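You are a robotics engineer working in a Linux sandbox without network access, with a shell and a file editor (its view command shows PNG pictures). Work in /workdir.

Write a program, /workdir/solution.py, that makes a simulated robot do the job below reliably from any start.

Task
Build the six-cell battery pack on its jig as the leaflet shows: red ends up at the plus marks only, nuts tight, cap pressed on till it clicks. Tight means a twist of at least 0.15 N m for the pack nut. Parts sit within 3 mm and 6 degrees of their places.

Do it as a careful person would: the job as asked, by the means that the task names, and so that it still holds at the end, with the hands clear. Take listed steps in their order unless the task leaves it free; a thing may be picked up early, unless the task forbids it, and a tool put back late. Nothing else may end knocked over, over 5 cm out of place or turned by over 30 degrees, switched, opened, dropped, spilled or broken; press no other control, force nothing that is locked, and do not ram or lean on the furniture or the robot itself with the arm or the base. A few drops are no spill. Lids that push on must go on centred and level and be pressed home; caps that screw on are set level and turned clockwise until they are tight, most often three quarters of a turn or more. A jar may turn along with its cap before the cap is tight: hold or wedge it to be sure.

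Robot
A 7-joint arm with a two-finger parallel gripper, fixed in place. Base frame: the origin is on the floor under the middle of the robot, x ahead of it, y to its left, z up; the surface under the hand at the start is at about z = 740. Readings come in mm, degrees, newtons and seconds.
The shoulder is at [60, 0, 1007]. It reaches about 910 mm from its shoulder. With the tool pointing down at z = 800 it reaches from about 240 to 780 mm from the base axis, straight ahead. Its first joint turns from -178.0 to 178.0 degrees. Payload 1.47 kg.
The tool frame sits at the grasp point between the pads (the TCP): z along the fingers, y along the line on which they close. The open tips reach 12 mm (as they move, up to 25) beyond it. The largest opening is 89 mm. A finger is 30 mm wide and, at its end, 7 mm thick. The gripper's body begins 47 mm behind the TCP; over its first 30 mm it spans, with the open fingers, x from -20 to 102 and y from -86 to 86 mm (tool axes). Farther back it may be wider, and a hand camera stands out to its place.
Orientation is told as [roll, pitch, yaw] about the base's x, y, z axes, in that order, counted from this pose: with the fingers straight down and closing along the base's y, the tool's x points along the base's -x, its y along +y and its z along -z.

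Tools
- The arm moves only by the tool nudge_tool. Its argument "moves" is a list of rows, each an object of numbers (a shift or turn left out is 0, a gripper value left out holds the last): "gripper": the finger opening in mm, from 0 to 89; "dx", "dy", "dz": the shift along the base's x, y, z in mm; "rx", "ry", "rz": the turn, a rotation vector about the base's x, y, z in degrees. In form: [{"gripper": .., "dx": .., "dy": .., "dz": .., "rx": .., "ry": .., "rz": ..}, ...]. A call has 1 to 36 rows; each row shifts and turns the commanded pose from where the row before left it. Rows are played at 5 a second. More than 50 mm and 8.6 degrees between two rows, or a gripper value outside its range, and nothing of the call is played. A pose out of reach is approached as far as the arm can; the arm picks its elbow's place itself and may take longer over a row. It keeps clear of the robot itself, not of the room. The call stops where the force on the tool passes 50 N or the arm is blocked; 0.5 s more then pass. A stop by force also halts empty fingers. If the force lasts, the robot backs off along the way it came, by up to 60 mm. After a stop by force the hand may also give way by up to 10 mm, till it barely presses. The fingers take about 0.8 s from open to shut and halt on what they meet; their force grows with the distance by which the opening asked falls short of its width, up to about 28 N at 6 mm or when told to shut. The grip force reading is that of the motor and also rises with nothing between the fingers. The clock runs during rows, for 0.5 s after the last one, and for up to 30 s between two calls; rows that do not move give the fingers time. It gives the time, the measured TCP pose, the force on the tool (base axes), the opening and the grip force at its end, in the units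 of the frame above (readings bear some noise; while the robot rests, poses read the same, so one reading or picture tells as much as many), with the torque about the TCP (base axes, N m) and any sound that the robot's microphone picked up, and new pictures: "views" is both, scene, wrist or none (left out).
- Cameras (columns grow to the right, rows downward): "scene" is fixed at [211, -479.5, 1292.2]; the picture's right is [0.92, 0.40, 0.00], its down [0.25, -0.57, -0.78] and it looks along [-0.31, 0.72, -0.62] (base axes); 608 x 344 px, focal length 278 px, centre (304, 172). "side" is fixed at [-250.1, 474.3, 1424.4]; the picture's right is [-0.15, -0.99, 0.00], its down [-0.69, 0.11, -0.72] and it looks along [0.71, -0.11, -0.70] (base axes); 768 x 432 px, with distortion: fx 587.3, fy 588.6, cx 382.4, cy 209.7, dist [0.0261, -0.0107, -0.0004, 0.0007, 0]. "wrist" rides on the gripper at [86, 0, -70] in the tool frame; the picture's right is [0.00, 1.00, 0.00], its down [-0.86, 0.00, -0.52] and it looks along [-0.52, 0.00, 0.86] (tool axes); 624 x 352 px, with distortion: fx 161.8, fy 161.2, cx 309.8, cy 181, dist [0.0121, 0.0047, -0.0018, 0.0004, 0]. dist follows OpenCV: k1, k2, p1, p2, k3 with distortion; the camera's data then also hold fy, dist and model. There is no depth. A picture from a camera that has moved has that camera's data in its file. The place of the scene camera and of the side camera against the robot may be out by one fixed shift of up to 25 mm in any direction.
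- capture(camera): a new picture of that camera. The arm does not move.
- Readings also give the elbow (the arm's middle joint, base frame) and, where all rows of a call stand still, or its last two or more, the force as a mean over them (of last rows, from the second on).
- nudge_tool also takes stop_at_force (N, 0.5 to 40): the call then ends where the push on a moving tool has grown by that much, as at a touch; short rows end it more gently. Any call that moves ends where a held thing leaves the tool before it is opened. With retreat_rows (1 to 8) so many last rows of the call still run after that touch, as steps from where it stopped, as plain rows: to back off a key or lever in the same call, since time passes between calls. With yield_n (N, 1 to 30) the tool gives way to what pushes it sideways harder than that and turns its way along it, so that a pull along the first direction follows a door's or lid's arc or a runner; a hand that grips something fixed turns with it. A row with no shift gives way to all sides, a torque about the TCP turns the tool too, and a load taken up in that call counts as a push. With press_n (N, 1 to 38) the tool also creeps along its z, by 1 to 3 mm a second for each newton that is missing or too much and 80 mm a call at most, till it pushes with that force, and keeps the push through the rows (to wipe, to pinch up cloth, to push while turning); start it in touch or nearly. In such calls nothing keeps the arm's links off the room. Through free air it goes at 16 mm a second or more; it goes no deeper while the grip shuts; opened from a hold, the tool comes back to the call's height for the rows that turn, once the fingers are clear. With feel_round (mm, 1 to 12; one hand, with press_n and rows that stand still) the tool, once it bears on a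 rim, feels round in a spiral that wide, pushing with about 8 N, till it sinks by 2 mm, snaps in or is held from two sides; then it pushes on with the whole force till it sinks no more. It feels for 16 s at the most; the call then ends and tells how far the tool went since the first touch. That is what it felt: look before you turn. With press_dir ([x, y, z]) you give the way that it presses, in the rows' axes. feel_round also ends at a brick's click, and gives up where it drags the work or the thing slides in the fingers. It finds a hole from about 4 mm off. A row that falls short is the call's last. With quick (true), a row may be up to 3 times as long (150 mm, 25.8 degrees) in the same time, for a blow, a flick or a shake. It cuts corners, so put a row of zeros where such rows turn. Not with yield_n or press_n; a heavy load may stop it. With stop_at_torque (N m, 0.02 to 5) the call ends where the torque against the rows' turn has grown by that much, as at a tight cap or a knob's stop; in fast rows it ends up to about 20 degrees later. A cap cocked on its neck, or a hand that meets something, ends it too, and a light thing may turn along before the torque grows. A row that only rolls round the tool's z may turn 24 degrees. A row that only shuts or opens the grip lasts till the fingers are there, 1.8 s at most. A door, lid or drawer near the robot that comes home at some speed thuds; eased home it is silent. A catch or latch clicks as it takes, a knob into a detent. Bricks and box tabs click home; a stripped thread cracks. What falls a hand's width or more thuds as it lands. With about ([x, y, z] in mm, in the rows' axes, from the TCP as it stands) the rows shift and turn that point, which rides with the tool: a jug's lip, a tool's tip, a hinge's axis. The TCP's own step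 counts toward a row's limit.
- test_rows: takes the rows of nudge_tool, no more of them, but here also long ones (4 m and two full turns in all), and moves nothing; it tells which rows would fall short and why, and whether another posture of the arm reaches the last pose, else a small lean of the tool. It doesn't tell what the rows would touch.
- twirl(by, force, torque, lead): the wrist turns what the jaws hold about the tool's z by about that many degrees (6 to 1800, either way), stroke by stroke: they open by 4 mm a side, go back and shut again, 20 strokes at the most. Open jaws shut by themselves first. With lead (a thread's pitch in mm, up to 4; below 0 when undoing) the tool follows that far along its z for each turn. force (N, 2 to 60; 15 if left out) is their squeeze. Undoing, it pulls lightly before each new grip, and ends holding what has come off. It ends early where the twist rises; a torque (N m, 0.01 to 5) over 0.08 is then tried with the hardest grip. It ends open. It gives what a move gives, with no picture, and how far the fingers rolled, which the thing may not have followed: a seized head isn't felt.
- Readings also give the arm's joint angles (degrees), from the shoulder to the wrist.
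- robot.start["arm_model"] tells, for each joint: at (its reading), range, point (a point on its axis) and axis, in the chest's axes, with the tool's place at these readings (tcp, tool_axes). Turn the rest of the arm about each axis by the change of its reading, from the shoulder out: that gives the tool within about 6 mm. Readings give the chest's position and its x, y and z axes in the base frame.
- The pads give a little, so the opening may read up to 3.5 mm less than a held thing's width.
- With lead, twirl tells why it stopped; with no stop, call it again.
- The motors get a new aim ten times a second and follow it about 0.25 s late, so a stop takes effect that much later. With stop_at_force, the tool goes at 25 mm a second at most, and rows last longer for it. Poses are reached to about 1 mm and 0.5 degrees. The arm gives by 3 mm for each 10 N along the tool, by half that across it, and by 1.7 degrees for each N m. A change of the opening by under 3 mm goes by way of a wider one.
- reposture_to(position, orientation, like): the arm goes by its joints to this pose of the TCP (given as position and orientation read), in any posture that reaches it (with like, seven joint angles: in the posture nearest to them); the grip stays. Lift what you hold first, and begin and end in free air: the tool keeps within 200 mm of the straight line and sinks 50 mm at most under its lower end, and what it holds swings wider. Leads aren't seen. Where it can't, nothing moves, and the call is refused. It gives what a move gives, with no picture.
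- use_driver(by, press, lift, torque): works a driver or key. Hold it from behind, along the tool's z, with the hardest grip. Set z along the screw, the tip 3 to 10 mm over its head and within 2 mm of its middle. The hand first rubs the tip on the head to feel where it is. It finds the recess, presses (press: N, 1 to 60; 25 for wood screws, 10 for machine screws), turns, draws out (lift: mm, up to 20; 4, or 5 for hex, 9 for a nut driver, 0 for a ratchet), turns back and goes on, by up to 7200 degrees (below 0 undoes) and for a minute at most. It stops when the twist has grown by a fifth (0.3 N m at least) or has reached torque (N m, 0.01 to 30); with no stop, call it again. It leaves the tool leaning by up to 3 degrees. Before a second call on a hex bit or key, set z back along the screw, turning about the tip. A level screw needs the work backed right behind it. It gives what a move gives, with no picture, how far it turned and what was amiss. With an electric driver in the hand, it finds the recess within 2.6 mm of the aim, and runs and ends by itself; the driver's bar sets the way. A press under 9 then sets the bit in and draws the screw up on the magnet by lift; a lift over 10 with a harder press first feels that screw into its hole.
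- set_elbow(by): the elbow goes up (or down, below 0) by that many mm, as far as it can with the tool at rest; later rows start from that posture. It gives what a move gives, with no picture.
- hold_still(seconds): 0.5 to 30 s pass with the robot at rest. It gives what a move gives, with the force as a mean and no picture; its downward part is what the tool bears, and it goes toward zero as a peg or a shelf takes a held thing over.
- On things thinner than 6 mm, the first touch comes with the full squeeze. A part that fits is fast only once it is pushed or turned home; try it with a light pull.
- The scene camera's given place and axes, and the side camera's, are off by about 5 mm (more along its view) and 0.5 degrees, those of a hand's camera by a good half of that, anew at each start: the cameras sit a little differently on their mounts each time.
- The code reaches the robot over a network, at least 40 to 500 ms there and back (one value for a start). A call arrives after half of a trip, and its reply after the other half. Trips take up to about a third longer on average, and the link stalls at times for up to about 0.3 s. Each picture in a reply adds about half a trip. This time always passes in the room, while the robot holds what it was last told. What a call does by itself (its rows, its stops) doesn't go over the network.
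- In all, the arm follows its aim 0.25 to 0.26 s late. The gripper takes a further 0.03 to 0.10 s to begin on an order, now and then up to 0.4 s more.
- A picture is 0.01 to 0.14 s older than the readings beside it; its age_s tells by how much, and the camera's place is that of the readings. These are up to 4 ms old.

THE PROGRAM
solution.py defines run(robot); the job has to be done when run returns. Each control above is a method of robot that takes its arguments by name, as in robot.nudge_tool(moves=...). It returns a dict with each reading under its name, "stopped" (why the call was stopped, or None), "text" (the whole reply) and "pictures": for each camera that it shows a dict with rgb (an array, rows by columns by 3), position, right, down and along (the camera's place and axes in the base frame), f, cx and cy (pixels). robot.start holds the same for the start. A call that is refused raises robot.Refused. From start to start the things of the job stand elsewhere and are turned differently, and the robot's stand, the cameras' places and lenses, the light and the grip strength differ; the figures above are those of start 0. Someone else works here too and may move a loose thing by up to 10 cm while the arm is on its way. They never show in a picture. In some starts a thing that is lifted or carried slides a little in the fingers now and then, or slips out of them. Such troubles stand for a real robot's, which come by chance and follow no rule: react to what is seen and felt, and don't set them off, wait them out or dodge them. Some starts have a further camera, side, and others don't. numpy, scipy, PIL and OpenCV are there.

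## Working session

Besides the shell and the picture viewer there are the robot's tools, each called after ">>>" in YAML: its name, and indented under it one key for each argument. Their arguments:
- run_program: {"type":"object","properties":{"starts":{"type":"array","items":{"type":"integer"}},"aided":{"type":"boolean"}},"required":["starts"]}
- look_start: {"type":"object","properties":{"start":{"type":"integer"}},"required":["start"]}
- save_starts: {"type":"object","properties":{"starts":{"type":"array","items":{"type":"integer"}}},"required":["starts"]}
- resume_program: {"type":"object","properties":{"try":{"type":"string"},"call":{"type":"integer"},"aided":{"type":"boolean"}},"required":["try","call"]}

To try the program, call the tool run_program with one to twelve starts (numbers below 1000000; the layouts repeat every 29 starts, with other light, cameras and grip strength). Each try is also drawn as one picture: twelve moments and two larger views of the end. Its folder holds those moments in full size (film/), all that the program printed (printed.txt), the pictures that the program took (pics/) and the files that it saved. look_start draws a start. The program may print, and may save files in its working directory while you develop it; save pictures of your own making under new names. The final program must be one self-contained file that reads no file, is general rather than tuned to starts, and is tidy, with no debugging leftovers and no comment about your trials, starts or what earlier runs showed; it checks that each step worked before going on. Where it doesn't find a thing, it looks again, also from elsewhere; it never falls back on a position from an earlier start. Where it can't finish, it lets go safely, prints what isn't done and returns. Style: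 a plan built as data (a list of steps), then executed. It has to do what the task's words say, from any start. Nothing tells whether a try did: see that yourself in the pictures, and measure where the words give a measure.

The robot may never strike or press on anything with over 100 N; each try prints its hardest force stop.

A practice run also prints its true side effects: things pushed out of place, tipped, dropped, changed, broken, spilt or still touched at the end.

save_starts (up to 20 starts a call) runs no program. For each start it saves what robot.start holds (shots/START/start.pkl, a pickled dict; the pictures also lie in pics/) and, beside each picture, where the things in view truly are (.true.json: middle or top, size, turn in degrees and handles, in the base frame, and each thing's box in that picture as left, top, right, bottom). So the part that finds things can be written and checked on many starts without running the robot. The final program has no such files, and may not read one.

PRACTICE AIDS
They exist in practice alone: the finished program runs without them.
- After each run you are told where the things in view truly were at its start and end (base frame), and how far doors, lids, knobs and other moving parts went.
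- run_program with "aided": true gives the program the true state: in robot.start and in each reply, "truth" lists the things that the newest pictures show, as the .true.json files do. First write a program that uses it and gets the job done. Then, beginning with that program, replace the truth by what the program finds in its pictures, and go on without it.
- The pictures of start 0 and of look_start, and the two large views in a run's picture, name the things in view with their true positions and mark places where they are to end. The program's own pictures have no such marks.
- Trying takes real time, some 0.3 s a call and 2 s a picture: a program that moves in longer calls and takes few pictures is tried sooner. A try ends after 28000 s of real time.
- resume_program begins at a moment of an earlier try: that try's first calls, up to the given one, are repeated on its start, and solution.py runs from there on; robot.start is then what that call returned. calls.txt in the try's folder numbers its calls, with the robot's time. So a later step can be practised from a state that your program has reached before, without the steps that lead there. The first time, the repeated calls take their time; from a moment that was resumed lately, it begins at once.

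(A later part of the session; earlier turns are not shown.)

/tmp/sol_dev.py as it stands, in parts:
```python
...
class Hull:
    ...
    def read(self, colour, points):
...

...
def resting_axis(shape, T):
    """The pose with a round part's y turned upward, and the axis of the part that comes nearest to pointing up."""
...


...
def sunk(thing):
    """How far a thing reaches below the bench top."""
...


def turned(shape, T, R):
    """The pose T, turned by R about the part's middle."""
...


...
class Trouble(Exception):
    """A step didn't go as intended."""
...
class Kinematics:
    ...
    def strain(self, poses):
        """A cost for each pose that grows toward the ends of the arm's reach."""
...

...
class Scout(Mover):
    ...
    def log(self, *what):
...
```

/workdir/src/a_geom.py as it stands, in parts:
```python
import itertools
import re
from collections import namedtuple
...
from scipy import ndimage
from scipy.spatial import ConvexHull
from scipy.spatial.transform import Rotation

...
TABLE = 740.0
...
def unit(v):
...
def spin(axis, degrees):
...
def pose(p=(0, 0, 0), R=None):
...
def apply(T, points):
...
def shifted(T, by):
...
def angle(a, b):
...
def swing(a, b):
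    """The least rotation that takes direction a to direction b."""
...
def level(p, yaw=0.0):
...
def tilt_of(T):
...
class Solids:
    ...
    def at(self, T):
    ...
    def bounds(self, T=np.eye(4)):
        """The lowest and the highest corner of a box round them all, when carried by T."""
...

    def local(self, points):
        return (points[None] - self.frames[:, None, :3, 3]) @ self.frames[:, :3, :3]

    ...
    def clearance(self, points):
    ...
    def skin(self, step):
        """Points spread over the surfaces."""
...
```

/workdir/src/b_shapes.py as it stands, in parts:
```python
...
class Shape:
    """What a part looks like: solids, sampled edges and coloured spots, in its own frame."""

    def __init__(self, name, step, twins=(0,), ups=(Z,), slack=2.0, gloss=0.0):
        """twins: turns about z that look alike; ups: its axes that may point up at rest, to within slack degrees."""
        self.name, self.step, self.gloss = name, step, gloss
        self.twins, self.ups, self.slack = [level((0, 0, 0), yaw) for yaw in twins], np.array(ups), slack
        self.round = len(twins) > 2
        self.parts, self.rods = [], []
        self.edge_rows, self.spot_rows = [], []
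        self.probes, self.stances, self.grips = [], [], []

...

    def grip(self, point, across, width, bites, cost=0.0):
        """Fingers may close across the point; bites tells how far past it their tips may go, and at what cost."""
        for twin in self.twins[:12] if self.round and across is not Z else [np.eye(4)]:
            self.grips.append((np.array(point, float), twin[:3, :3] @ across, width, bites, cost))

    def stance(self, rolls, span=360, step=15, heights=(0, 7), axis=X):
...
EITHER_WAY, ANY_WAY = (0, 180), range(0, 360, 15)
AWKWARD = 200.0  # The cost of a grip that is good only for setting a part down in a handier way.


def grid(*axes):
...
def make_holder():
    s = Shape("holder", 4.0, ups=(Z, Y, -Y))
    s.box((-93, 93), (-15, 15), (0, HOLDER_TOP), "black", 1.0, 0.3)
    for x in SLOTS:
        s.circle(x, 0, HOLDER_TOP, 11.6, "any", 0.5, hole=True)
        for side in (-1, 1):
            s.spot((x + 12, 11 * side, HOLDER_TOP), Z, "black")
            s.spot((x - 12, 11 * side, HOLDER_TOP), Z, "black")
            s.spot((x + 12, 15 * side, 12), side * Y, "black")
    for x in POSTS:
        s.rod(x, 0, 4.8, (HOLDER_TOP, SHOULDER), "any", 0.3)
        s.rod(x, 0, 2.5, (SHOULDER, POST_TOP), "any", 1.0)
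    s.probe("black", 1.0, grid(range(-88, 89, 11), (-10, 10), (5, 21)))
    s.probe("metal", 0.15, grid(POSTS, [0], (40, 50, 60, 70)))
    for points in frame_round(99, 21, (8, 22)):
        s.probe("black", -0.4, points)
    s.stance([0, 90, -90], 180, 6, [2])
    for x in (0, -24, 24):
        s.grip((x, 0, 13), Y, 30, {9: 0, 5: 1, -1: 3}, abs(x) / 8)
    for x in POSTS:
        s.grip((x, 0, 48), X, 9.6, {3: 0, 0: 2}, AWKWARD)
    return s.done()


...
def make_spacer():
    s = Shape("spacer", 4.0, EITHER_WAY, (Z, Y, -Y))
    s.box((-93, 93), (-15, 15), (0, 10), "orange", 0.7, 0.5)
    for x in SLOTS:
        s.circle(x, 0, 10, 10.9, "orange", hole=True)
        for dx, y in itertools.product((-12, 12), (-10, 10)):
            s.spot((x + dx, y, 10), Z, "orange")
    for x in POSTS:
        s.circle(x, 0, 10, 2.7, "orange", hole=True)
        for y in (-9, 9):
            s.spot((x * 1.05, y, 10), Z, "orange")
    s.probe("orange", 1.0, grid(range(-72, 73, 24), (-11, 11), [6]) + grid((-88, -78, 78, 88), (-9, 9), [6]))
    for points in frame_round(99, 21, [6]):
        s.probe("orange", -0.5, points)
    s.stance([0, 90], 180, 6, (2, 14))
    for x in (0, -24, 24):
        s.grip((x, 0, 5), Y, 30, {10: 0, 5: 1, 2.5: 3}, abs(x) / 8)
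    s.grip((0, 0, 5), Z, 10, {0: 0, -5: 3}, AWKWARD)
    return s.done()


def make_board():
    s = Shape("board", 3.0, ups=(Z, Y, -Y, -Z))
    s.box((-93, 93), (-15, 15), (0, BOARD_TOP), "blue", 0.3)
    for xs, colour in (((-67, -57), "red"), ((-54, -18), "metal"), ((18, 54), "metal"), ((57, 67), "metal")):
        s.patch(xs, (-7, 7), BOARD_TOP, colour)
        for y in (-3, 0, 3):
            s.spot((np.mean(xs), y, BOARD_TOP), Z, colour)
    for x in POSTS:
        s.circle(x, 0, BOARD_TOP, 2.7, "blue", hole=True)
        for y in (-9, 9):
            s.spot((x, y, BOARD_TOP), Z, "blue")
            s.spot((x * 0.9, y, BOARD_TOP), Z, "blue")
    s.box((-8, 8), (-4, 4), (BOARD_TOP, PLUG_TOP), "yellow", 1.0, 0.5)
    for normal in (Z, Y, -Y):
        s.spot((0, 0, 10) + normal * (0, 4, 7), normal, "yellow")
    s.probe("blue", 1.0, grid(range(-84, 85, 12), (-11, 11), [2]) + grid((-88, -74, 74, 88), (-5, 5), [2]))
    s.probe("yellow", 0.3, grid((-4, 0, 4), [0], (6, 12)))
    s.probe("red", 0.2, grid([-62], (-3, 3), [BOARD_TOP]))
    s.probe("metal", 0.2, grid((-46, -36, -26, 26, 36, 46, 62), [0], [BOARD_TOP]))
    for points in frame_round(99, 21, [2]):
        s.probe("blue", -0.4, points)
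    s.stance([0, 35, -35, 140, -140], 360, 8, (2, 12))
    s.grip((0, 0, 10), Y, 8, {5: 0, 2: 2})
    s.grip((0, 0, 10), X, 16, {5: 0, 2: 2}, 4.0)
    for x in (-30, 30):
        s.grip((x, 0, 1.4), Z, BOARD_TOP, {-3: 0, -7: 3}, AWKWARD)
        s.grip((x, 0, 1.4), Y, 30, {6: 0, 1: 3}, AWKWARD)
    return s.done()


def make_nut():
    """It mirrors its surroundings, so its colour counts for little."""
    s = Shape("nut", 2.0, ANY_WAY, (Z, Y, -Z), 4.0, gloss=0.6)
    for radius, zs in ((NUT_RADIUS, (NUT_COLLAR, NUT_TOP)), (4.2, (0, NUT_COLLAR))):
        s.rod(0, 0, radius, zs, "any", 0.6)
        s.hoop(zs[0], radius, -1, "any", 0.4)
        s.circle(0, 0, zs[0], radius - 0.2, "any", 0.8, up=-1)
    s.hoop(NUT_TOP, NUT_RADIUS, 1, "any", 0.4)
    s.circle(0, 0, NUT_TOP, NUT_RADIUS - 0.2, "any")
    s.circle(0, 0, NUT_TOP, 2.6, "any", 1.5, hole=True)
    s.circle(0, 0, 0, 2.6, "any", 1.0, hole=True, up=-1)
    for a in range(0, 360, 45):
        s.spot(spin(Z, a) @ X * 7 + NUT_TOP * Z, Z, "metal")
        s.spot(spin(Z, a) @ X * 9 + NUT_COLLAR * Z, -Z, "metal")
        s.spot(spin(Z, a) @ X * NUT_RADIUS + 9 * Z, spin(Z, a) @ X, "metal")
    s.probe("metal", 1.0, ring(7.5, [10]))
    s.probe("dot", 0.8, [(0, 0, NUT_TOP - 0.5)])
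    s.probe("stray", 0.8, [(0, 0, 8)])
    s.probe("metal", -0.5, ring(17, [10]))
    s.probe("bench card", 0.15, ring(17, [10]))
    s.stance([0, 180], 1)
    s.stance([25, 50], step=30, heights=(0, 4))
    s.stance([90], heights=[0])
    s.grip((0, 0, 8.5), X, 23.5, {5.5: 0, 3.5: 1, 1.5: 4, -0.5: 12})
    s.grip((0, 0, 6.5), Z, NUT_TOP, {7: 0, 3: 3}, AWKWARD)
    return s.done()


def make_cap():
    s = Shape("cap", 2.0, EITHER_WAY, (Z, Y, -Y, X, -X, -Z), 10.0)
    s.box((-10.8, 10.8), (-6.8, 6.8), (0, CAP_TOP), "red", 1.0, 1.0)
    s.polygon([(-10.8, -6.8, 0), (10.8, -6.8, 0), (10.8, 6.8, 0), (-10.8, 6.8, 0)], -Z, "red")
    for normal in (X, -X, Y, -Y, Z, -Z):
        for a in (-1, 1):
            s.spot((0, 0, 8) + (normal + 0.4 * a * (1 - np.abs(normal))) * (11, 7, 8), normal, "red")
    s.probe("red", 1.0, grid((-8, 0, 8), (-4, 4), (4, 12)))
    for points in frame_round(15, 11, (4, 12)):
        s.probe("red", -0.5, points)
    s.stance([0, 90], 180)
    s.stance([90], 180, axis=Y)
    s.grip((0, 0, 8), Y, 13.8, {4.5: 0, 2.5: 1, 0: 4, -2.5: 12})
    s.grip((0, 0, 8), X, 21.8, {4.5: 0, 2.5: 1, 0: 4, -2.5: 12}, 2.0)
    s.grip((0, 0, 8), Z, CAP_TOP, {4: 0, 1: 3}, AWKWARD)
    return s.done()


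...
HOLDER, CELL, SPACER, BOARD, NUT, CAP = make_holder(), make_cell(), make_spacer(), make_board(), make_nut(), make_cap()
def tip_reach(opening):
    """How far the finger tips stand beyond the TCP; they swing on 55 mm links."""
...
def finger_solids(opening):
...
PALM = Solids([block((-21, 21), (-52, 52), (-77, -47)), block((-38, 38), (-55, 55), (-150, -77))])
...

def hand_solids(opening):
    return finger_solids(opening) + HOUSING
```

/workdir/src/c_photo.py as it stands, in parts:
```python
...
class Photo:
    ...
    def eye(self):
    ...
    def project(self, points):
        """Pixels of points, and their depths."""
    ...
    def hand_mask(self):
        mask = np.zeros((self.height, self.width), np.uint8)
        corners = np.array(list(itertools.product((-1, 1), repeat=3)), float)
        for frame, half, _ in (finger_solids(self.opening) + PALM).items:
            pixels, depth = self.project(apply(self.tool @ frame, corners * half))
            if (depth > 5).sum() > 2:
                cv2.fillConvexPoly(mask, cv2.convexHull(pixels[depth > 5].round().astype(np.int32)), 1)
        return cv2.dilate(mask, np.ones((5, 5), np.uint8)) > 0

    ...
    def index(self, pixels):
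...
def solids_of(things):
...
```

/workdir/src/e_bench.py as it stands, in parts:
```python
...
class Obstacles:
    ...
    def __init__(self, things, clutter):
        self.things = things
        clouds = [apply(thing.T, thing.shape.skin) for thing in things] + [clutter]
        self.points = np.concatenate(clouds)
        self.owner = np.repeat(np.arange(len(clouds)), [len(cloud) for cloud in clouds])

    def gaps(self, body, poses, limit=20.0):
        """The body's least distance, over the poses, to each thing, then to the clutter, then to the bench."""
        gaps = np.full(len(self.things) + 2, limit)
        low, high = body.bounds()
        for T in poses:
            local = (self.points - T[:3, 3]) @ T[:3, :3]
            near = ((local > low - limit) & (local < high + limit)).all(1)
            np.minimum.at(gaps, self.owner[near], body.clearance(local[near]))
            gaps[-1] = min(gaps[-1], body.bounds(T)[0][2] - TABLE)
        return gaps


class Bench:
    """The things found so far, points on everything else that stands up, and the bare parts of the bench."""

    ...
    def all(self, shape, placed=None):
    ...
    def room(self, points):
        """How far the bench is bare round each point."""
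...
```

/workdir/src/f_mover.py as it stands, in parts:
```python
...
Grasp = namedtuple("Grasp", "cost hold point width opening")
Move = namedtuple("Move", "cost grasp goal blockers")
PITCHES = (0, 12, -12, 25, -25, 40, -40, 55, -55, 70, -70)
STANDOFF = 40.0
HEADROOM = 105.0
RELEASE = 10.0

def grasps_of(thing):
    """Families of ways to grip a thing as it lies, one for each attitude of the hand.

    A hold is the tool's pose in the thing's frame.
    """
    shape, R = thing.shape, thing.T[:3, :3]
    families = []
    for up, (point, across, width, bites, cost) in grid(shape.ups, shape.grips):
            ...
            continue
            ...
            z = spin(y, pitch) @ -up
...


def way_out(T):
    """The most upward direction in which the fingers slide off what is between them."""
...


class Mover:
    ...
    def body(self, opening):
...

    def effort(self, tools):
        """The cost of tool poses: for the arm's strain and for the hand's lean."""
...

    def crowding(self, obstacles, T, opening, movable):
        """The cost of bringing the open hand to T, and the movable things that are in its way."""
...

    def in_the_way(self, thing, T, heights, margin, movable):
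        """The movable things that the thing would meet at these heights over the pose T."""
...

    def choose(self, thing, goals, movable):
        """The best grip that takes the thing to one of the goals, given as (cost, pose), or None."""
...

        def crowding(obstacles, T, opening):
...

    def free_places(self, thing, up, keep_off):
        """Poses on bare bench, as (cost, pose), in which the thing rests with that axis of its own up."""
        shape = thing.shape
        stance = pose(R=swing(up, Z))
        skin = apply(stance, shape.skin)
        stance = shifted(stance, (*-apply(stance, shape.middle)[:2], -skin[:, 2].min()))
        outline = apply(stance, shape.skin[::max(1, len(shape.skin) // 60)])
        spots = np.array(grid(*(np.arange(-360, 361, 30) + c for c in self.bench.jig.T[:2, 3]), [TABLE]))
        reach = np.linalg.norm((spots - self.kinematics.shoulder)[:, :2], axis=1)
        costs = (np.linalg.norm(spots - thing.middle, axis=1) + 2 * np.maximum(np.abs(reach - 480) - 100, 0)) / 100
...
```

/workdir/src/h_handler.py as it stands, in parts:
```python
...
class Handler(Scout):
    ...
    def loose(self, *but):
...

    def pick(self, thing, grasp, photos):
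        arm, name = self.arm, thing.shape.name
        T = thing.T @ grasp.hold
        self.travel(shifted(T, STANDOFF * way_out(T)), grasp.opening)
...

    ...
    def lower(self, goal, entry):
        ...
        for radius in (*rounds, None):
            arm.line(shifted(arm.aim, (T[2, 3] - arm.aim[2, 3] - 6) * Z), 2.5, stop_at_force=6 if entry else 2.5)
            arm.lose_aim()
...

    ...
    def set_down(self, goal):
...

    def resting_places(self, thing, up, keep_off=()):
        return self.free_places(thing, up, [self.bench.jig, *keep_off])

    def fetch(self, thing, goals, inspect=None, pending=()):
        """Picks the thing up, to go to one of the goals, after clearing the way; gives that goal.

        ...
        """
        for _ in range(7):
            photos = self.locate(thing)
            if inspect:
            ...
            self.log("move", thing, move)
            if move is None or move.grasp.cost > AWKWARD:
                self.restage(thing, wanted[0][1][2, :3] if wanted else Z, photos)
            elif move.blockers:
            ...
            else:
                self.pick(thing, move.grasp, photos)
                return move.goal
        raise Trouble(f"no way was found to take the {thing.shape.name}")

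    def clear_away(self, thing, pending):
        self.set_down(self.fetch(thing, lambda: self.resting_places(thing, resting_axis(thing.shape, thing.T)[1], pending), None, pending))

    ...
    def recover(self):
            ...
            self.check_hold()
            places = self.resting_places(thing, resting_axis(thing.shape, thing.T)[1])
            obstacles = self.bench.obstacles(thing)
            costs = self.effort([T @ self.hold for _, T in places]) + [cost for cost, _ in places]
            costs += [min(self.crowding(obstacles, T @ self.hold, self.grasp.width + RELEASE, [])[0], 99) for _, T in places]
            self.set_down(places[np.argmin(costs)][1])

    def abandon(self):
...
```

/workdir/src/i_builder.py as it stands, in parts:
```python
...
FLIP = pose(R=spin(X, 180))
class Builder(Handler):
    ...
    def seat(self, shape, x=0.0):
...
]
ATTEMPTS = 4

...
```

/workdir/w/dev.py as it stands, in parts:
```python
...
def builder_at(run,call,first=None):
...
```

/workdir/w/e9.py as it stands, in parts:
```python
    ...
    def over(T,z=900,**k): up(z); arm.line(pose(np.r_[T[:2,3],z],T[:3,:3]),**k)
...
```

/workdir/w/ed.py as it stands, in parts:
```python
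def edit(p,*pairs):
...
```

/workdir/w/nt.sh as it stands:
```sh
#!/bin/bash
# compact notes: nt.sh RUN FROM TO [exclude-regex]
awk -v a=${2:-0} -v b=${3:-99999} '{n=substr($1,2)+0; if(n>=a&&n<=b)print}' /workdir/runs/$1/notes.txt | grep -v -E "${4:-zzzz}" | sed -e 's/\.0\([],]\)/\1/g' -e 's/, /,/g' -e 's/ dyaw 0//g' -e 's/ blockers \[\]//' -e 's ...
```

```bash
cd /workdir; w/nt.sh 025_start34 183 275 "standoff|track"; python3 w/cl.py 025_start34 "list(range(192,198))+list(range(213,219))+list(range(363,369))+list(range(390,396))" | cut -c1-150; python3 w/cl.py 024_start5 "range(311,316)" | cut -c1-150;  python3 w/cl.py 023_start5 "range(87,95)" | cut -c1-150; grep -h cpu runs/025_*/notes.txt
```

```text
#183 t399 sits 0.77 off 1.3 lean 0.2 d[0.1 0.1 0.7] tilt 180/180
#183 t399 === put in cell 3 with its red end down
#187 t409 examine cell at [277,499,781]: 0.56/0.87 [277,498,781] d[-0.2 -0.1  0.7] tilt 180/180
#187 t409 move cost 2.3 grasp 0.5 open 39 tilt 0>0 goal [527,357,787]
#192 t419 gripped w 20.8 F [-0.7,0.2,-0.8]
#195 t424 !! a move ended early: stopped in row 1: the held thing left the tool
#199 t432 examine cell at [277,497,793]: 0.72/0.99 [270,561,760] d[-0.4  2.   0.2] tilt 74/72
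#204 t443 examine cell at [270,561,760]: 0.83/1.01 [270,559,760] d[ 0.3  0.3 -0. ] tilt 70/72
#209 t453 examine cell at [270,559,760]: 0.89/1.13 [270,560,761] d[0.1 0.5 0.9] tilt 72/72
#209 t453 move none
#215 t496 gripped w 20.6 F [1,-0.4,-0.1]
#217 t501 !! a move ended early: stopped in row 5: the held thing left the tool
#223 t514 examine cell at [271,562,760]: 0.69/0.94 [254,664,750] d[-0.7  1.2 -0.6] tilt 90/90
#229 t530 examine cell at [254,664,750]: 0.75/1.12 [254,664,751] d[-0.8  1.  -0.2] tilt 90/90
#235 t547 examine cell at [254,664,751]: 0.77/0.98 [255,663,751] d[0.1 0.  0.4] tilt 90/90
#235 t547 move none
#241 t579 gripped w 21.1 F [0.2,0,-0.2]
#245 t590 hold 0.74>0.63 d [0,0,0] r [-0,-0,-0] w 21.1 truth d[-0.3  0.1  0.8] tilt 90/90
#249 t597 lower err [0.6,1.7,1.3] F [-0.1,0.1,0.8]
#256 t610 examine cell at [155,522,751]: 0.68/1.08 [156,523,751] d[-0.   1.6  0.8] tilt 90/90
#256 t610 move cost 14.6 grasp 6.8 open 39 tilt 40>50 goal [527,357,787]
#261 t637 gripped w 21.1 F [-0.5,0.8,0.1]
#265 t647 hold 0.62>0.64 d [6.1,0,5.1] r [-0,0,0] w 20.4 truth d[ 1.9 -1.4 -8.1] tilt 180/177
#269 t655 lower err [0.6,0.6,13] F [0.3,-0.9,0.5]
#271 t662 lower err [0.9,-2.1,-6.5] F [-0.2,-0.3,-0.8]
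#274 t666 sits 0.66 off 0.8 lean 0.0 d[ 1.  -0.3  0.5] tilt 180/180
#274 t666 === put on the spacer
#192 nudge 2 [276, 497, 807] [0, 0, -116] q [64, 26, 2, 111, -2, 43, 4] F [-1, 0, -1] w21 
#193 nudge 6 [276, 498, 834] [0, 0, -116] q [64, 23, 2, 110, -1, 47, 4] F [1, 0, -1] w21 
#194 nudge 4 [276, 496, 923] [0, 0, -116] q [63, 16, 3, 105, -1, 59, 3] F [0, 0, 0] w0 
#195 nudge 20 [276, 496, 923] [0, 0, -116] q [63, 16, 4, 105, -1, 59, 3] F [0, -1, 0] w0 stopped in row 1: the held thing left the tool; the commanded
#196 nudge 6 [272, 488, 865] [0, 0, -114] q [62, 18, 4, 111, -1, 51, 1] F [-1, 0, -1] w89 
#213 nudge 5 [260, 582, 789] [0, -18, -69] q [67, 53, 13, 66, -21, 77, -28] F [-1, 0, 0] w39 
#214 nudge 4 [262, 583, 773] [0, -18, -69] q [67, 55, 13, 66, -21, 75, -27] F [0, 0, 0] w39 
#215 nudge 2 [262, 583, 773] [0, -18, -69] q [67, 55, 13, 67, -21, 75, -27] F [1, 0, 0] w21 
#216 nudge 6 [261, 584, 800] [0, -18, -69] q [67, 53, 13, 65, -21, 78, -28] F [-1, 0, 0] w21 
#217 nudge 5 [262, 584, 894] [0, -18, -69] q [68, 48, 14, 58, -20, 90, -30] F [1, 1, 0] w0 stopped in row 5: the held thing left the tool; the command
#218 nudge 5 [261, 584, 933] [0, -18, -69] q [69, 48, 14, 51, -20, 96, -32] F [0, 0, -1] w0 
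#363 nudge 3 [617, 335, 769] [0, 0, 176] q [26, 48, 6, 79, -6, 52, 39] F [0, 0, 0] w42 
#364 nudge 2 [617, 335, 769] [0, 0, 176] q [26, 48, 6, 79, -6, 52, 39] F [0, 0, 0] w23 
#365 nudge 6 [615, 336, 795] [0, 0, 176] q [26, 46, 6, 79, -5, 55, 39] F [1, -1, 0] w23 
#366 nudge 5 [616, 332, 890] [0, 0, 176] q [26, 39, 7, 75, -4, 66, 38] F [0, 0, 0] w21 heard: thud
#367 nudge 8 [613, 332, 889] [0, 0, 177] q [26, 39, 7, 76, -4, 66, 37] F [1, 0, 0] w0 stopped in row 2: the held thing left the tool; the commanded po
#368 nudge 5 [613, 332, 929] [0, 0, 177] q [26, 37, 7, 72, -4, 71, 37] F [0, 1, 0] w0 
#390 nudge 3 [633, 337, 768] [0, 0, 141] q [26, 52, 6, 73, -6, 55, 72] F [0, 0, 1] w42 
#391 nudge 2 [633, 337, 769] [0, 0, 141] q [26, 52, 6, 73, -6, 55, 72] F [0, -2, -1] w24 
#392 nudge 6 [633, 338, 796] [0, 0, 141] q [26, 50, 6, 73, -6, 58, 72] F [0, 0, 0] w24 
#393 nudge 4 [632, 337, 874] [0, 0, 141] q [27, 44, 6, 69, -5, 67, 72] F [0, -1, -1] w0 heard: thud
#394 nudge 14 [632, 336, 874] [0, 0, 141] q [27, 44, 6, 69, -5, 67, 72] F [0, 0, 0] w0 stopped in row 1: the held thing left the tool; the commanded p
#395 nudge 5 [632, 336, 914] [0, 0, 141] q [27, 43, 6, 65, -5, 73, 72] F [0, 1, -1] w0 
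#311 nudge 2 [491, 316, 771] [1, 16, -116] q [24, 24, 11, 127, 9, 14, -39] F [0, 0, 0] w24 
#312 nudge 6 [490, 316, 797] [1, 16, -116] q [24, 20, 11, 128, 9, 18, -38] F [0, 0, -1] w24 
#313 nudge 5 [490, 315, 891] [1, 16, -116] q [23, 9, 12, 125, 9, 32, -37] F [1, 1, 0] w0 heard: thud
#314 nudge 9 [487, 322, 891] [1, 16, -115] q [23, 9, 12, 125, 9, 32, -36] F [-2, 2, -2] w0 stopped in row 2: the held thing left the tool; the command
#315 nudge 5 [489, 318, 932] [2, 16, -116] q [23, 5, 12, 122, 9, 38, -36] F [0, 0, 0] w0 
#87 nudge 4 [662, 401, 774] [0, 12, 180] q [40, 58, -7, 65, -2, 48, 37] F [0, 0, 0] w48 
#88 nudge 2 [662, 401, 775] [0, 12, 179] q [40, 58, -7, 65, -2, 48, 38] F [1, 0, 0] w30 
#89 nudge 6 [661, 402, 801] [0, 12, 179] q [40, 55, -7, 65, -2, 50, 38] F [0, 0, -1] w30 
#90 nudge 6 [661, 401, 925] [0, 12, 179] q [40, 49, -7, 56, -2, 66, 36] F [-1, 0, -1] w30 
#91 nudge 28 [489, 398, 819] [0, 12, -45] q [18, 35, 25, 98, -3, 51, -94] F [0, -1, 0] w0 
#93 nudge 4 [489, 397, 818] [0, 12, -45] q [18, 35, 25, 98, -3, 51, -94] F [-1, -1, 0] w0 stopped in row 1: the held thing left the tool; the commande
#94 nudge 16 [489, 398, 812] [0, 12, -45] q [18, 36, 25, 98, -3, 50, -94] F [0, 0, 0] w0 stopped in row 6: the force on the tool changed by as much as
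#391 t1111 cpu 108.87
#447 t1239 cpu 131.74
#715 t2169 cpu 4409.43
#383 t1143 cpu 86.07
```

```bash
cd /workdir/w; python3 - <<'E'
from ed import edit
import re
edit('a_geom.py',("import itertools\n","import functools\nimport itertools\n"),
('''    def local(self, points):''','''    def corners(self):
        signs = np.array(list(itertools.product((-1, 1), repeat=3)))
        return np.concatenate([apply(frame, signs * half) for frame, half, _ in self.items])

    def local(self, points):'''))
edit('c_photo.py',('''        corners = np.array(list(itertools.product((-1, 1), repeat=3)), float)
        for frame, half, _ in (finger_solids(self.opening) + PALM).items:
            pixels, depth = self.project(apply(self.tool @ frame, corners * half))
''','''        for corners in (finger_solids(self.opening) + PALM).corners().reshape(-1, 8, 3):
            pixels, depth = self.project(apply(self.tool, corners))
'''))
edit('b_shapes.py',
("AWKWARD = 200.0  # The cost of a grip that is good only for setting a part down in a handier way.\n",""),
('''    def grip(self, point, across, width, bites, cost=0.0):
        """Fingers may close across the point; bites tells how far past it their tips may go, and at what cost."""
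        for twin in self.twins[:12] if self.round and across is not Z else [np.eye(4)]:
            self.grips.append((np.array(point, float), twin[:3, :3] @ across, width, bites, cost))
''','''    def grip(self, point, across, width, bites, cost=0.0, rough=False):
        """Fingers may close across the point; bites tells how far past it their tips may go, and at what cost.

        A rough grip is good only for setting the part down in a handier way.
        """
        self.grips.append((np.array(point, float), across, width, bites, cost, rough))
'''),
('''    def __init__(self, name, step, twins=(0,), ups=(Z,), slack=2.0, gloss=0.0):
        """twins: turns about z that look alike; ups: its axes that may point up at rest, to within slack degrees."""
''','''    def __init__(self, name, step, twins=(0,), ups=(Z,), slack=2.0, leans=(), gloss=0.0):
        """twins: turns about z that look alike; ups: its axes that may point up at rest, to within slack degrees;
        leans: rolls about x at which it may be let go, to tip over."""
        self.leans = [spin(X, -roll) @ Z for roll in leans]
'''),
('Shape("holder", 4.0, ups=(Z, Y, -Y))','Shape("holder", 4.0, ups=(Z, Y, -Y), leans=(15, -15))'),
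('Shape("spacer", 4.0, EITHER_WAY, (Z, Y, -Y))','Shape("spacer", 4.0, EITHER_WAY, (Z, Y, -Y), leans=(55, -55))'),
('Shape("board", 3.0, ups=(Z, Y, -Y, -Z))','Shape("board", 3.0, ups=(Z, Y, -Y, -Z), leans=(50, -50, 135, -135))'),
('(Z, Y, -Z), 4.0, gloss=0.6)','(Z, Y, -Z), 4.0, (40, 102, 107), 0.6)'),
('(Z, Y, -Y, X, -X, -Z), 10.0)','(Z, Y, -Y, X, -X, -Z), 10.0, (25, -25, 120, -120))'),
('''def hand_solids(opening):''','''@functools.lru_cache(64)
def hand_solids(opening):'''),
)
p='/workdir/src/b_shapes.py'; s=open(p).read(); s=s.replace(', AWKWARD)',', 6.0, rough=True)'); open(p,'w').write(s)
p='/workdir/src/f_mover.py'; s=open(p).read()
a=s.index('def grasps_of'); b=s.index('def way_out')
s=s[:a]+'''@functools.cache
def grasps_of(shape, with_rough):
    """Families of ways to grip a shape, one for each attitude of the hand; a hold is the tool's pose in the part's frame."""
    families = []
    for (point, across, width, bites, cost, rough), side, face, pitch in grid(shape.grips, (1, -1), range(0, 360, 90), PITCHES):
        if with_rough or not rough:
            y, z = side * across, spin(across, face + pitch) @ np.roll(across, 1)
            axes = np.c_[np.cross(y, z), y, z]
            family = [Grasp(cost + abs(pitch) / 30 + bites[bite] + 9 / spare + abs(aside) / 3,
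                            pose(point + axes @ (aside, 0, bite - tip_reach(width)), axes), point, width, width + spare)
                      for bite, spare, aside in grid(bites, (18, 9), (0, 5, -5, 9, -9))]
            families.append(sorted(family, key=lambda grasp: grasp.cost))
    return families


def lean_cost(tools):
    """A cost for the hand's lean in each of the poses."""
    lean = np.degrees(np.arccos(np.clip(-tools[:, 2, 2], -1, 1)))
    return np.where((lean < 80) & (np.abs(tools[:, 2, 1]) < 0.8), (lean / 20) ** 1.5, np.inf)


'''+s[b:]
a=s.index('    def effort'); b=s.index('    def in_the_way')
s=s[:a]+'''    def crowding(self, obstacles, T, grasp, opening, movable):
        """The cost of bringing the hand to T and closing it from that opening, and the movable things in its way."""
        shut = T @ pose((0, 0, tip_reach(grasp.width) - tip_reach(opening)))
        gaps = np.inf
        for poses in ([shut], [shifted(T, d * way_out(T)) for d in (18, STANDOFF)]):
            gaps = np.minimum(gaps, obstacles.gaps(hand_solids(opening), poses, 12.0))
            blockers = [thing for thing, distance in zip(obstacles.things, gaps) if distance < 2 and thing in movable]
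            fixed = np.array([thing not in blockers for thing in obstacles.things] + [True, False])
            if gaps[fixed].min() < 0.5:
                return np.inf, []
        return (((12 - gaps[fixed]) / 5) ** 2).sum() + 50 * len(blockers), blockers

    def efforts(self, family, sites):
        """For each grasp of the family and each (cost, pose) of the part, the cost with the arm's effort added."""
        tools = np.array([T for _, T in sites])[None] @ np.array([grasp.hold for grasp in family])[:, None]
        lowest = (tools[..., 2, :3] @ hand_solids(family[0].width).corners().T).min(2) + tools[..., 2, 3]
        costs = np.where(lowest > TABLE + 1, lean_cost(tools[0]) + [cost for cost, _ in sites], np.inf)
        possible = np.isfinite(costs).any(0)
        if possible.any():
            costs[:, possible] += self.kinematics.strain(tools[0, possible])
        return costs

    def roomiest(self, obstacles, grasp, opening, sites, costs, movable, bound):
        """The site at which the grasp costs least, if less than the bound: its cost, its pose and what is in the way."""
        best = (np.inf, None, [])
        for i in np.argsort(costs)[:SITES_TRIED]:
            if costs[i] >= min(best[0], bound):
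                break
            cost, blockers = self.crowding(obstacles, sites[i][1] @ grasp.hold, grasp, opening, movable)
            if costs[i] + cost < best[0]:
                best = (costs[i] + cost, sites[i][1], blockers)
        return best

'''+s[b:]
a=s.index('    def choose'); b=s.index('    def free_places')
s=s[:a]+'''    def choose(self, thing, goals, movable, rough=False):
        """The best grip that takes the thing to one of the goals, given as (cost, pose), or None."""
        if not goals:
            return None
        starts = [(0, thing.T @ twin) for twin in thing.shape.twins[:None if thing.shape.round else 1]]
        here, there = self.bench.obstacles(), self.bench.obstacles(thing)
        ends, families = [np.array([T for _, T in sites]) for sites in (starts, goals)], grasps_of(thing.shape, rough)
        least = [family[0].cost + sum(lean_cost(poses @ family[0].hold).min() for poses in ends) for family in families]
        best = Move(np.inf, None, None, None, [])
        for i in np.argsort(least):
            if least[i] + min(cost for cost, _ in goals) >= best.cost or here.tests + there.tests > PATIENCE:
                break
            for grasp, picks, places in zip(families[i], self.efforts(families[i], starts), self.efforts(families[i], goals)):
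                if grasp.cost + picks.min() + places.min() < best.cost:
                    spare = best.cost - grasp.cost
                    pick, start, near = self.roomiest(here, grasp, grasp.opening, starts, picks, movable, spare - places.min())
                    if pick < spare:
                        place, goal, far = self.roomiest(there, grasp, grasp.width + RELEASE, goals, places, movable, spare - pick)
                        if pick + place < spare:
                            best = Move(grasp.cost + pick + place, grasp, start, goal, far + near)
        if best.grasp is None:
            return None
        return best._replace(blockers=self.in_the_way(thing, best.goal, (0, 15, 30, 45), 4.0, movable)
                             + self.in_the_way(thing, thing.T, (6, 15, 30), -2.0, movable) + best.blockers)

    def free_places(self, thing, up, keep_off=(), wanted=None):
        """Poses on bare bench, as (cost, pose), in which the thing rests with that axis of its own up.

        If another axis is to be turned up next, there should be room for the hand on that side.
        """
        shape, bench = thing.shape, self.bench
        stance = pose(R=swing(up, Z))
        stance = shifted(stance, (*-apply(stance, shape.middle)[:2], -apply(stance, shape.skin)[:, 2].min()))
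        outline = apply(stance, shape.skin[::max(1, len(shape.skin) // 60)])
        spots = np.array(grid(*(np.arange(-360, 361, 20) + c for c in bench.jig.T[:2, 3]), [TABLE]))
        outward = (spots - self.kinematics.shoulder) * (1, 1, 0)
        costs = np.linalg.norm(spots - thing.middle, axis=1) / 150 + np.maximum(np.abs(np.linalg.norm(outward, axis=1) - 480) - 100, 0) / 50
        others = solids_of(bench.others(thing))
        costs += np.maximum(70 - solids_of([bench.jig, *keep_off]).clearance(spots), 0) / 8
        costs += np.maximum(50 - np.minimum(bench.room(spots), others.clearance(spots)), 0) / 10
        places = []
        while len(places) < 200 and np.isfinite(costs.min()):
            i, before = np.argmin(costs), len(places)
            for yaw in range(0, 360, 30):
                footprint, T = apply(level(spots[i], yaw), outline), level(spots[i], yaw) @ stance
                if bench.room(footprint).min() > 10 and others.clearance(footprint).min() > 18:
                    side = np.zeros(3) if wanted is None else T[:3, :3] @ wanted * (1, 1, 0)
                    tight = np.maximum(50 - others.clearance(spots[i] + 20 * Z + np.outer((50, 100), side)), 0).sum() / 20
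                    places.append((costs[i] + 4 * max(side @ unit(outward[i]) + 0.5, 0) + tight, T))
            costs[np.linalg.norm(spots - spots[i], axis=1) < (35 if len(places) > before else 1)] = np.inf
        return places
'''
s=s.replace('Move = namedtuple("Move", "cost grasp goal blockers")','Move = namedtuple("Move", "cost grasp start goal blockers")')
s=s.replace('PITCHES = (0, 12, -12, 25, -25, 40, -40, 55, -55, 70, -70)\n','PITCHES = (0, 12, -12, 25, -25, 40, -40)\nSITES_TRIED, PATIENCE = 16, 6000\n')
open(p,'w').write(s)
edit('e_bench.py',
("        self.things = things\n","        self.things, self.tests = things, 0\n"),
('''        gaps = np.full(len(self.things) + 2, limit)
        low, high = body.bounds()
        for T in poses:
            local = (self.points - T[:3, 3]) @ T[:3, :3]
            near = ((local > low - limit) & (local < high + limit)).all(1)
            np.minimum.at(gaps, self.owner[near], body.clearance(local[near]))
            gaps[-1] = min(gaps[-1], body.bounds(T)[0][2] - TABLE)
        return gaps
''','''        gaps = np.full(len(self.things) + 2, limit)
        for T in poses:
            self.tests += 1
            frames = T @ body.frames
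            reach = (np.abs(frames[:, :3, :3]) @ body.half[..., None])[..., 0]
            gaps[-1] = min(gaps[-1], (frames[:, 2, 3] - reach[:, 2]).min() - TABLE)
            near = np.unique(np.concatenate(self.tree.query_ball_point(frames[:, :3, 3], np.linalg.norm(body.half, axis=1) + limit)))
            if len(near):
                near = near.astype(int)
                np.minimum.at(gaps, self.owner[near], body.clearance((self.points[near] - T[:3, 3]) @ T[:3, :3]))
        return gaps
'''),
("        self.points = np.concatenate(clouds)\n","        self.points = np.concatenate(clouds)\n        self.tree = KDTree(self.points)\n"))
edit('a_geom.py',("from scipy.spatial import ConvexHull\n","from scipy.spatial import ConvexHull, KDTree\n"))
edit('e_bench.py',('''            frames = T @ body.frames
            reach = (np.abs(frames[:, :3, :3]) @ body.half[..., None])[..., 0]
            gaps[-1] = min(gaps[-1], (frames[:, 2, 3] - reach[:, 2]).min() - TABLE)
            near = np.unique(np.concatenate(self.tree.query_ball_point(frames[:, :3, 3], np.linalg.norm(body.half, axis=1) + limit)))
            if len(near):
                near = near.astype(int)
                np.minimum.at(gaps, self.owner[near], body.clearance((self.points[near] - T[:3, 3]) @ T[:3, :3]))
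''','''            balls = self.tree.query_ball_point(apply(T, body.frames[:, :3, 3]), np.linalg.norm(body.half, axis=1) + limit)
            near = np.unique(np.concatenate(balls)).astype(int)
            np.minimum.at(gaps, self.owner[near], body.clearance((self.points[near] - T[:3, 3]) @ T[:3, :3]))
            gaps[-1] = min(gaps[-1], body.bounds(T)[0][2] - TABLE)
'''))
edit('h_handler.py',
('''    def pick(self, thing, grasp, photos):
        arm, name = self.arm, thing.shape.name
''','''    def pick(self, thing, move, photos):
        arm, name, grasp = self.arm, thing.shape.name, move.grasp
        thing.T = move.start
'''),
('''    def resting_places(self, thing, up, keep_off=()):
        return self.free_places(thing, up, [self.bench.jig, *keep_off])

''',''),
("            if move is None or move.grasp.cost > AWKWARD:\n","            if move is None:\n"),
("                self.pick(thing, move.grasp, photos)\n                return move.goal","                self.pick(thing, move, photos)\n                return move.goal"),
("lambda: self.resting_places(thing, resting_axis(thing.shape, thing.T)[1], pending), None, pending))","lambda: self.free_places(thing, resting_axis(thing.shape, thing.T)[1], pending), None, pending))"),
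('''        shape = thing.shape
        leaning = [spin(X, roll) @ Z for roll in (50, -50, 135, -135)] if shape in (SPACER, BOARD) else []
        for axis in sorted([*shape.ups, *leaning], key=lambda axis: -axis @ up):
            move = self.choose(thing, self.resting_places(thing, axis), [])
            if move:
                self.pick(thing, move.grasp, photos)
''','''        for axis in sorted([*thing.shape.ups, *thing.shape.leans], key=lambda axis: -axis @ up):
            move = self.choose(thing, self.free_places(thing, axis, wanted=up), [], rough=True)
            self.log("move", thing, move)
            if move:
                self.pick(thing, move, photos)
'''),
('''            places = self.resting_places(thing, resting_axis(thing.shape, thing.T)[1])
            obstacles = self.bench.obstacles(thing)
            costs = self.effort([T @ self.hold for _, T in places]) + [cost for cost, _ in places]
            costs += [min(self.crowding(obstacles, T @ self.hold, self.grasp.width + RELEASE, [])[0], 99) for _, T in places]
            self.set_down(places[np.argmin(costs)][1])
''','''            grasp, places = self.grasp._replace(hold=self.hold), self.free_places(thing, thing.T[2, :3])
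            costs = self.efforts([grasp], places)[0] if places else []
            _, goal, _ = self.roomiest(self.bench.obstacles(thing), grasp, grasp.width + RELEASE, places, costs, [], np.inf)
            if goal is None:
                raise Trouble(f"there is no place for the {thing.shape.name}")
            self.set_down(goal)
'''),
("(T[2, 3] - arm.aim[2, 3] - 6) * Z), 2.5,","(T[2, 3] - arm.aim[2, 3] - 12) * Z), 2.5,"),
("        for _ in range(7):\n            photos = self.locate","        for _ in range(6):\n            photos = self.locate"),
)
edit('i_builder.py',("ATTEMPTS = 4","ATTEMPTS = 7"))
E
cat > t19.py <<'E'
from dev import *
import time
def show(B,th,mv,t):
    print('   %.1fs'%(time.process_time()-t),'none' if mv is None else 'cost %.1f grasp %.1f w %.0f open %.0f tilt %.0f>%.0f part tilt %.0f>%.0f goal %s %s'%(mv.cost,mv.grasp.cost,mv.grasp.width,mv.grasp.opening,angle((mv.start@mv.grasp.hold)[:3,2],-Z),angle((mv.goal@mv.grasp.hold)[:3,2],-Z),tilt_of(mv.start),tilt_of(mv.goal),mv.goal[:3,3].round(),[b.shape.name for b in mv.blockers]))
def rest(shape,up,xy,yaw):
    st=pose(R=spin(Z,yaw)@swing(up,Z)); return shifted(st,np.r_[np.array(xy)-apply(st,shape.middle)[:2],TABLE-apply(st,shape.skin)[:,2].min()])
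def chain(B,th,seat,up=Z):
    for k in range(5):
        t=time.process_time(); mv=B.choose(th,[(0,seat@tw) for tw in th.shape.twins],B.loose(th))
        if mv: show(B,th,mv,t); return True
        for axis in sorted([*th.shape.ups,*th.shape.leans],key=lambda a:-a@up):
            mv=B.choose(th,B.free_places(th,axis,wanted=up),[],rough=True)
            if mv: break
        show(B,th,mv,t)
        if not mv: return False
        ups=th.shape.ups; u=ups[np.argmax(ups@axis+0.01*(ups@up))]
        if th.shape in(SPACER,BOARD) and axis@Z>0.5: u=Z
        if th.shape is BOARD and axis@Z<-0.5: u=axis
        T=turned(th.shape,mv.goal,swing(mv.goal[:3,:3]@u,Z)); th.T=T; th.T=shifted(T,sunk(th)*Z)
if __name__=='__main__':
    R='../runs/025_start34'
    for xy,up,yaw in (((635,336),-Z,0),((581,553),Y,-104),((560,470),Y,135),((300,420),-Z,0)):
        B=builder_at(R,400); nut=B.bench.all(NUT,False)[0]; nut.T=rest(NUT,up,xy,yaw); print('nut',xy,up); chain(B,nut,B.seat(NUT,82))
    for xy,up,yaw in (((600,420),-Z,0),((600,420),X,100),((600,420),Y,130),((600,420),Z,130)):
        B=builder_at(R,400); th=B.bench.all(CAP,False)[0]; th.T=rest(CAP,up,xy,yaw); print('cap',xy,up); chain(B,th,B.seat(CAP))
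    for xy,up,yaw in (((560,480),Y,-45),((560,480),spin(X,135)@Z,-45),((560,480),-Z,-45)):
        B=builder_at(R,296); th=B.bench.all(BOARD,False)[0]; th.T=rest(BOARD,up,xy,yaw); print('board',xy,up); chain(B,th,B.seat(BOARD))
    B=builder_at(R,275); th=B.bench.all(SPACER,False)[0]; th.T=rest(SPACER,Y,(560,480),-45); print('spacer'); chain(B,th,B.seat(SPACER))
    for up,yaw in ((Z,0),(Y,0),(Y,90),(Y,180),(Y,270)):
        B=builder_at(R,184); th=B.bench.all(CELL,False)[0]; th.T=rest(CELL,up,(560,480),yaw); print('cell',up,yaw); chain(B,th,B.seat(CELL,60)@FLIP,-Z)
    for up in (Z,Y,-Y):
        B=builder_at(R,30); th=B.bench.all(HOLDER)[0]; th.T=rest(HOLDER,up,(540,490),-45); print('holder',up); chain(B,th,B.bench.jig.T@pose((0,0,8)))
E
timeout 550 python3 t19.py
```

```text
nut (635, 336) [-0. -0. -1.]
   2.2s cost 22.6 grasp 6.2 w 24 open 42 tilt 0>73 part tilt 180>107 goal [639. 443. 755.] []
   1.3s cost 21.1 grasp 6.6 w 24 open 42 tilt 19>78 part tilt 90>0 goal [543. 341. 829.] []
nut (581, 553) [0. 1. 0.]
   1.4s cost 23.8 grasp 6.6 w 24 open 42 tilt 19>78 part tilt 90>0 goal [543. 341. 829.] []
nut (560, 470) [0. 1. 0.]
   2.4s cost 14.0 grasp 3.5 w 24 open 42 tilt 0>50 part tilt 90>40 goal [606. 436. 744.] []
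   0.1s cost 1.8 grasp 0.5 w 24 open 42 tilt 0>0 part tilt 0>0 goal [543. 341. 829.] []
nut (300, 420) [-0. -0. -1.]
   4.6s cost 19.4 grasp 7.5 w 24 open 42 tilt 0>0 part tilt 180>180 goal [204. 460. 753.] []
   4.0s cost 7.0 grasp 4.5 w 24 open 42 tilt 0>0 part tilt 180>180 goal [204. 460. 753.] []
   4.1s cost 7.0 grasp 4.5 w 24 open 42 tilt 0>0 part tilt 180>180 goal [204. 460. 753.] []
   4.0s cost 7.0 grasp 4.5 w 24 open 42 tilt 0>0 part tilt 180>180 goal [204. 460. 753.] []
   3.9s cost 7.0 grasp 4.5 w 24 open 42 tilt 0>0 part tilt 180>180 goal [204. 460. 753.] []
cap (600, 420) [-0. -0. -1.]
   3.1s cost 18.9 grasp 5.5 w 22 open 40 tilt 0>60 part tilt 180>120 goal [639. 443. 754.] []
   2.9s cost 9.0 grasp 3.9 w 22 open 40 tilt 12>12 part tilt 90>90 goal [531. 224. 747.] []
   0.3s cost 29.2 grasp 10.3 w 22 open 40 tilt 65>25 part tilt 90>0 goal [485. 399. 828.] []
cap (600, 420) [1. 0. 0.]
   0.9s cost 30.6 grasp 4.9 w 14 open 32 tilt 12>78 part tilt 90>0 goal [485. 399. 828.] []
cap (600, 420) [0. 1. 0.]
   1.8s cost 18.7 grasp 5.5 w 22 open 40 tilt 0>65 part tilt 90>25 goal [642. 442. 743.] []
   0.4s cost 6.0 grasp 1.9 w 14 open 32 tilt 12>12 part tilt 0>0 goal [485. 399. 828.] []
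cap (600, 420) [0. 0. 1.]
   0.2s cost 3.4 grasp 0.5 w 14 open 32 tilt 0>0 part tilt 0>0 goal [485. 399. 828.] []
board (560, 480) [0. 1. 0.]
   4.7s cost 13.8 grasp 6.5 w 3 open 21 tilt 0>40 part tilt 90>50 goal [208. 465. 751.] []
   0.4s cost 6.6 grasp 2.5 w 8 open 26 tilt 0>0 part tilt 0>0 goal [485. 400. 822.] []
board (560, 480) [ 0.         -0.70710678 -0.70710678]
   15.1s none
board (560, 480) [-0. -0. -1.]
   13.7s cost 12.3 grasp 6.5 w 30 open 48 tilt 0>0 part tilt 180>180 goal [204. 460. 756.] []
   11.8s cost 9.9 grasp 6.5 w 30 open 48 tilt 0>0 part tilt 180>180 goal [204. 460. 756.] []
   12.3s cost 9.9 grasp 6.5 w 30 open 48 tilt 0>0 part tilt 180>180 goal [204. 460. 756.] []
   14.0s cost 9.9 grasp 6.5 w 30 open 48 tilt 0>0 part tilt 180>180 goal [204. 460. 756.] []
   14.4s cost 9.9 grasp 6.5 w 30 open 48 tilt 0>0 part tilt 180>180 goal [204. 460. 756.] []
spacer
   2.7s cost 12.8 grasp 6.5 w 10 open 28 tilt 0>35 part tilt 90>55 goal [206. 464. 752.] []
   0.3s cost 5.4 grasp 3.5 w 30 open 48 tilt 0>0 part tilt 0>0 goal [485. 400. 810.] []
cell [0. 0. 1.] 0
   1.0s cost 16.4 grasp 5.3 w 21 open 39 tilt 65>25 part tilt 0>90 goal [204. 461. 750.] []
   0.7s cost 16.6 grasp 5.3 w 21 open 39 tilt 25>65 part tilt 90>180 goal [527. 357. 787.] []
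cell [0. 1. 0.] 0
   1.9s cost 27.5 grasp 7.9 w 21 open 39 tilt 19>78 part tilt 90>180 goal [527. 357. 787.] []
cell [0. 1. 0.] 90
   1.5s cost 22.9 grasp 8.3 w 21 open 39 tilt 29>65 part tilt 90>180 goal [527. 357. 787.] []
cell [0. 1. 0.] 180
   2.2s cost 26.9 grasp 6.6 w 21 open 39 tilt 19>78 part tilt 90>180 goal [527. 357. 787.] []
cell [0. 1. 0.] 270
   1.6s cost 24.6 grasp 6.6 w 21 open 39 tilt 19>78 part tilt 90>180 goal [527. 357. 787.] []
holder [0. 0. 1.]
   0.5s cost 6.5 grasp 1.9 w 30 open 48 tilt 12>12 part tilt 0>0 goal [484. 400. 748.] []
holder [0. 1. 0.]
   1.7s cost 20.9 grasp 7.8 w 10 open 28 tilt 50>40 part tilt 90>0 goal [624. 440. 740.] []
   0.4s cost 6.1 grasp 1.9 w 30 open 48 tilt 12>12 part tilt 0>0 goal [484. 400. 748.] []
holder [-0. -1. -0.]
   6.5s cost 26.0 grasp 6.5 w 10 open 28 tilt 0>75 part tilt 90>15 goal [739. 370. 744.] []
   1.5s cost 26.5 grasp 10.3 w 30 open 48 tilt 25>25 part tilt 0>0 goal [484. 400. 748.] []
```

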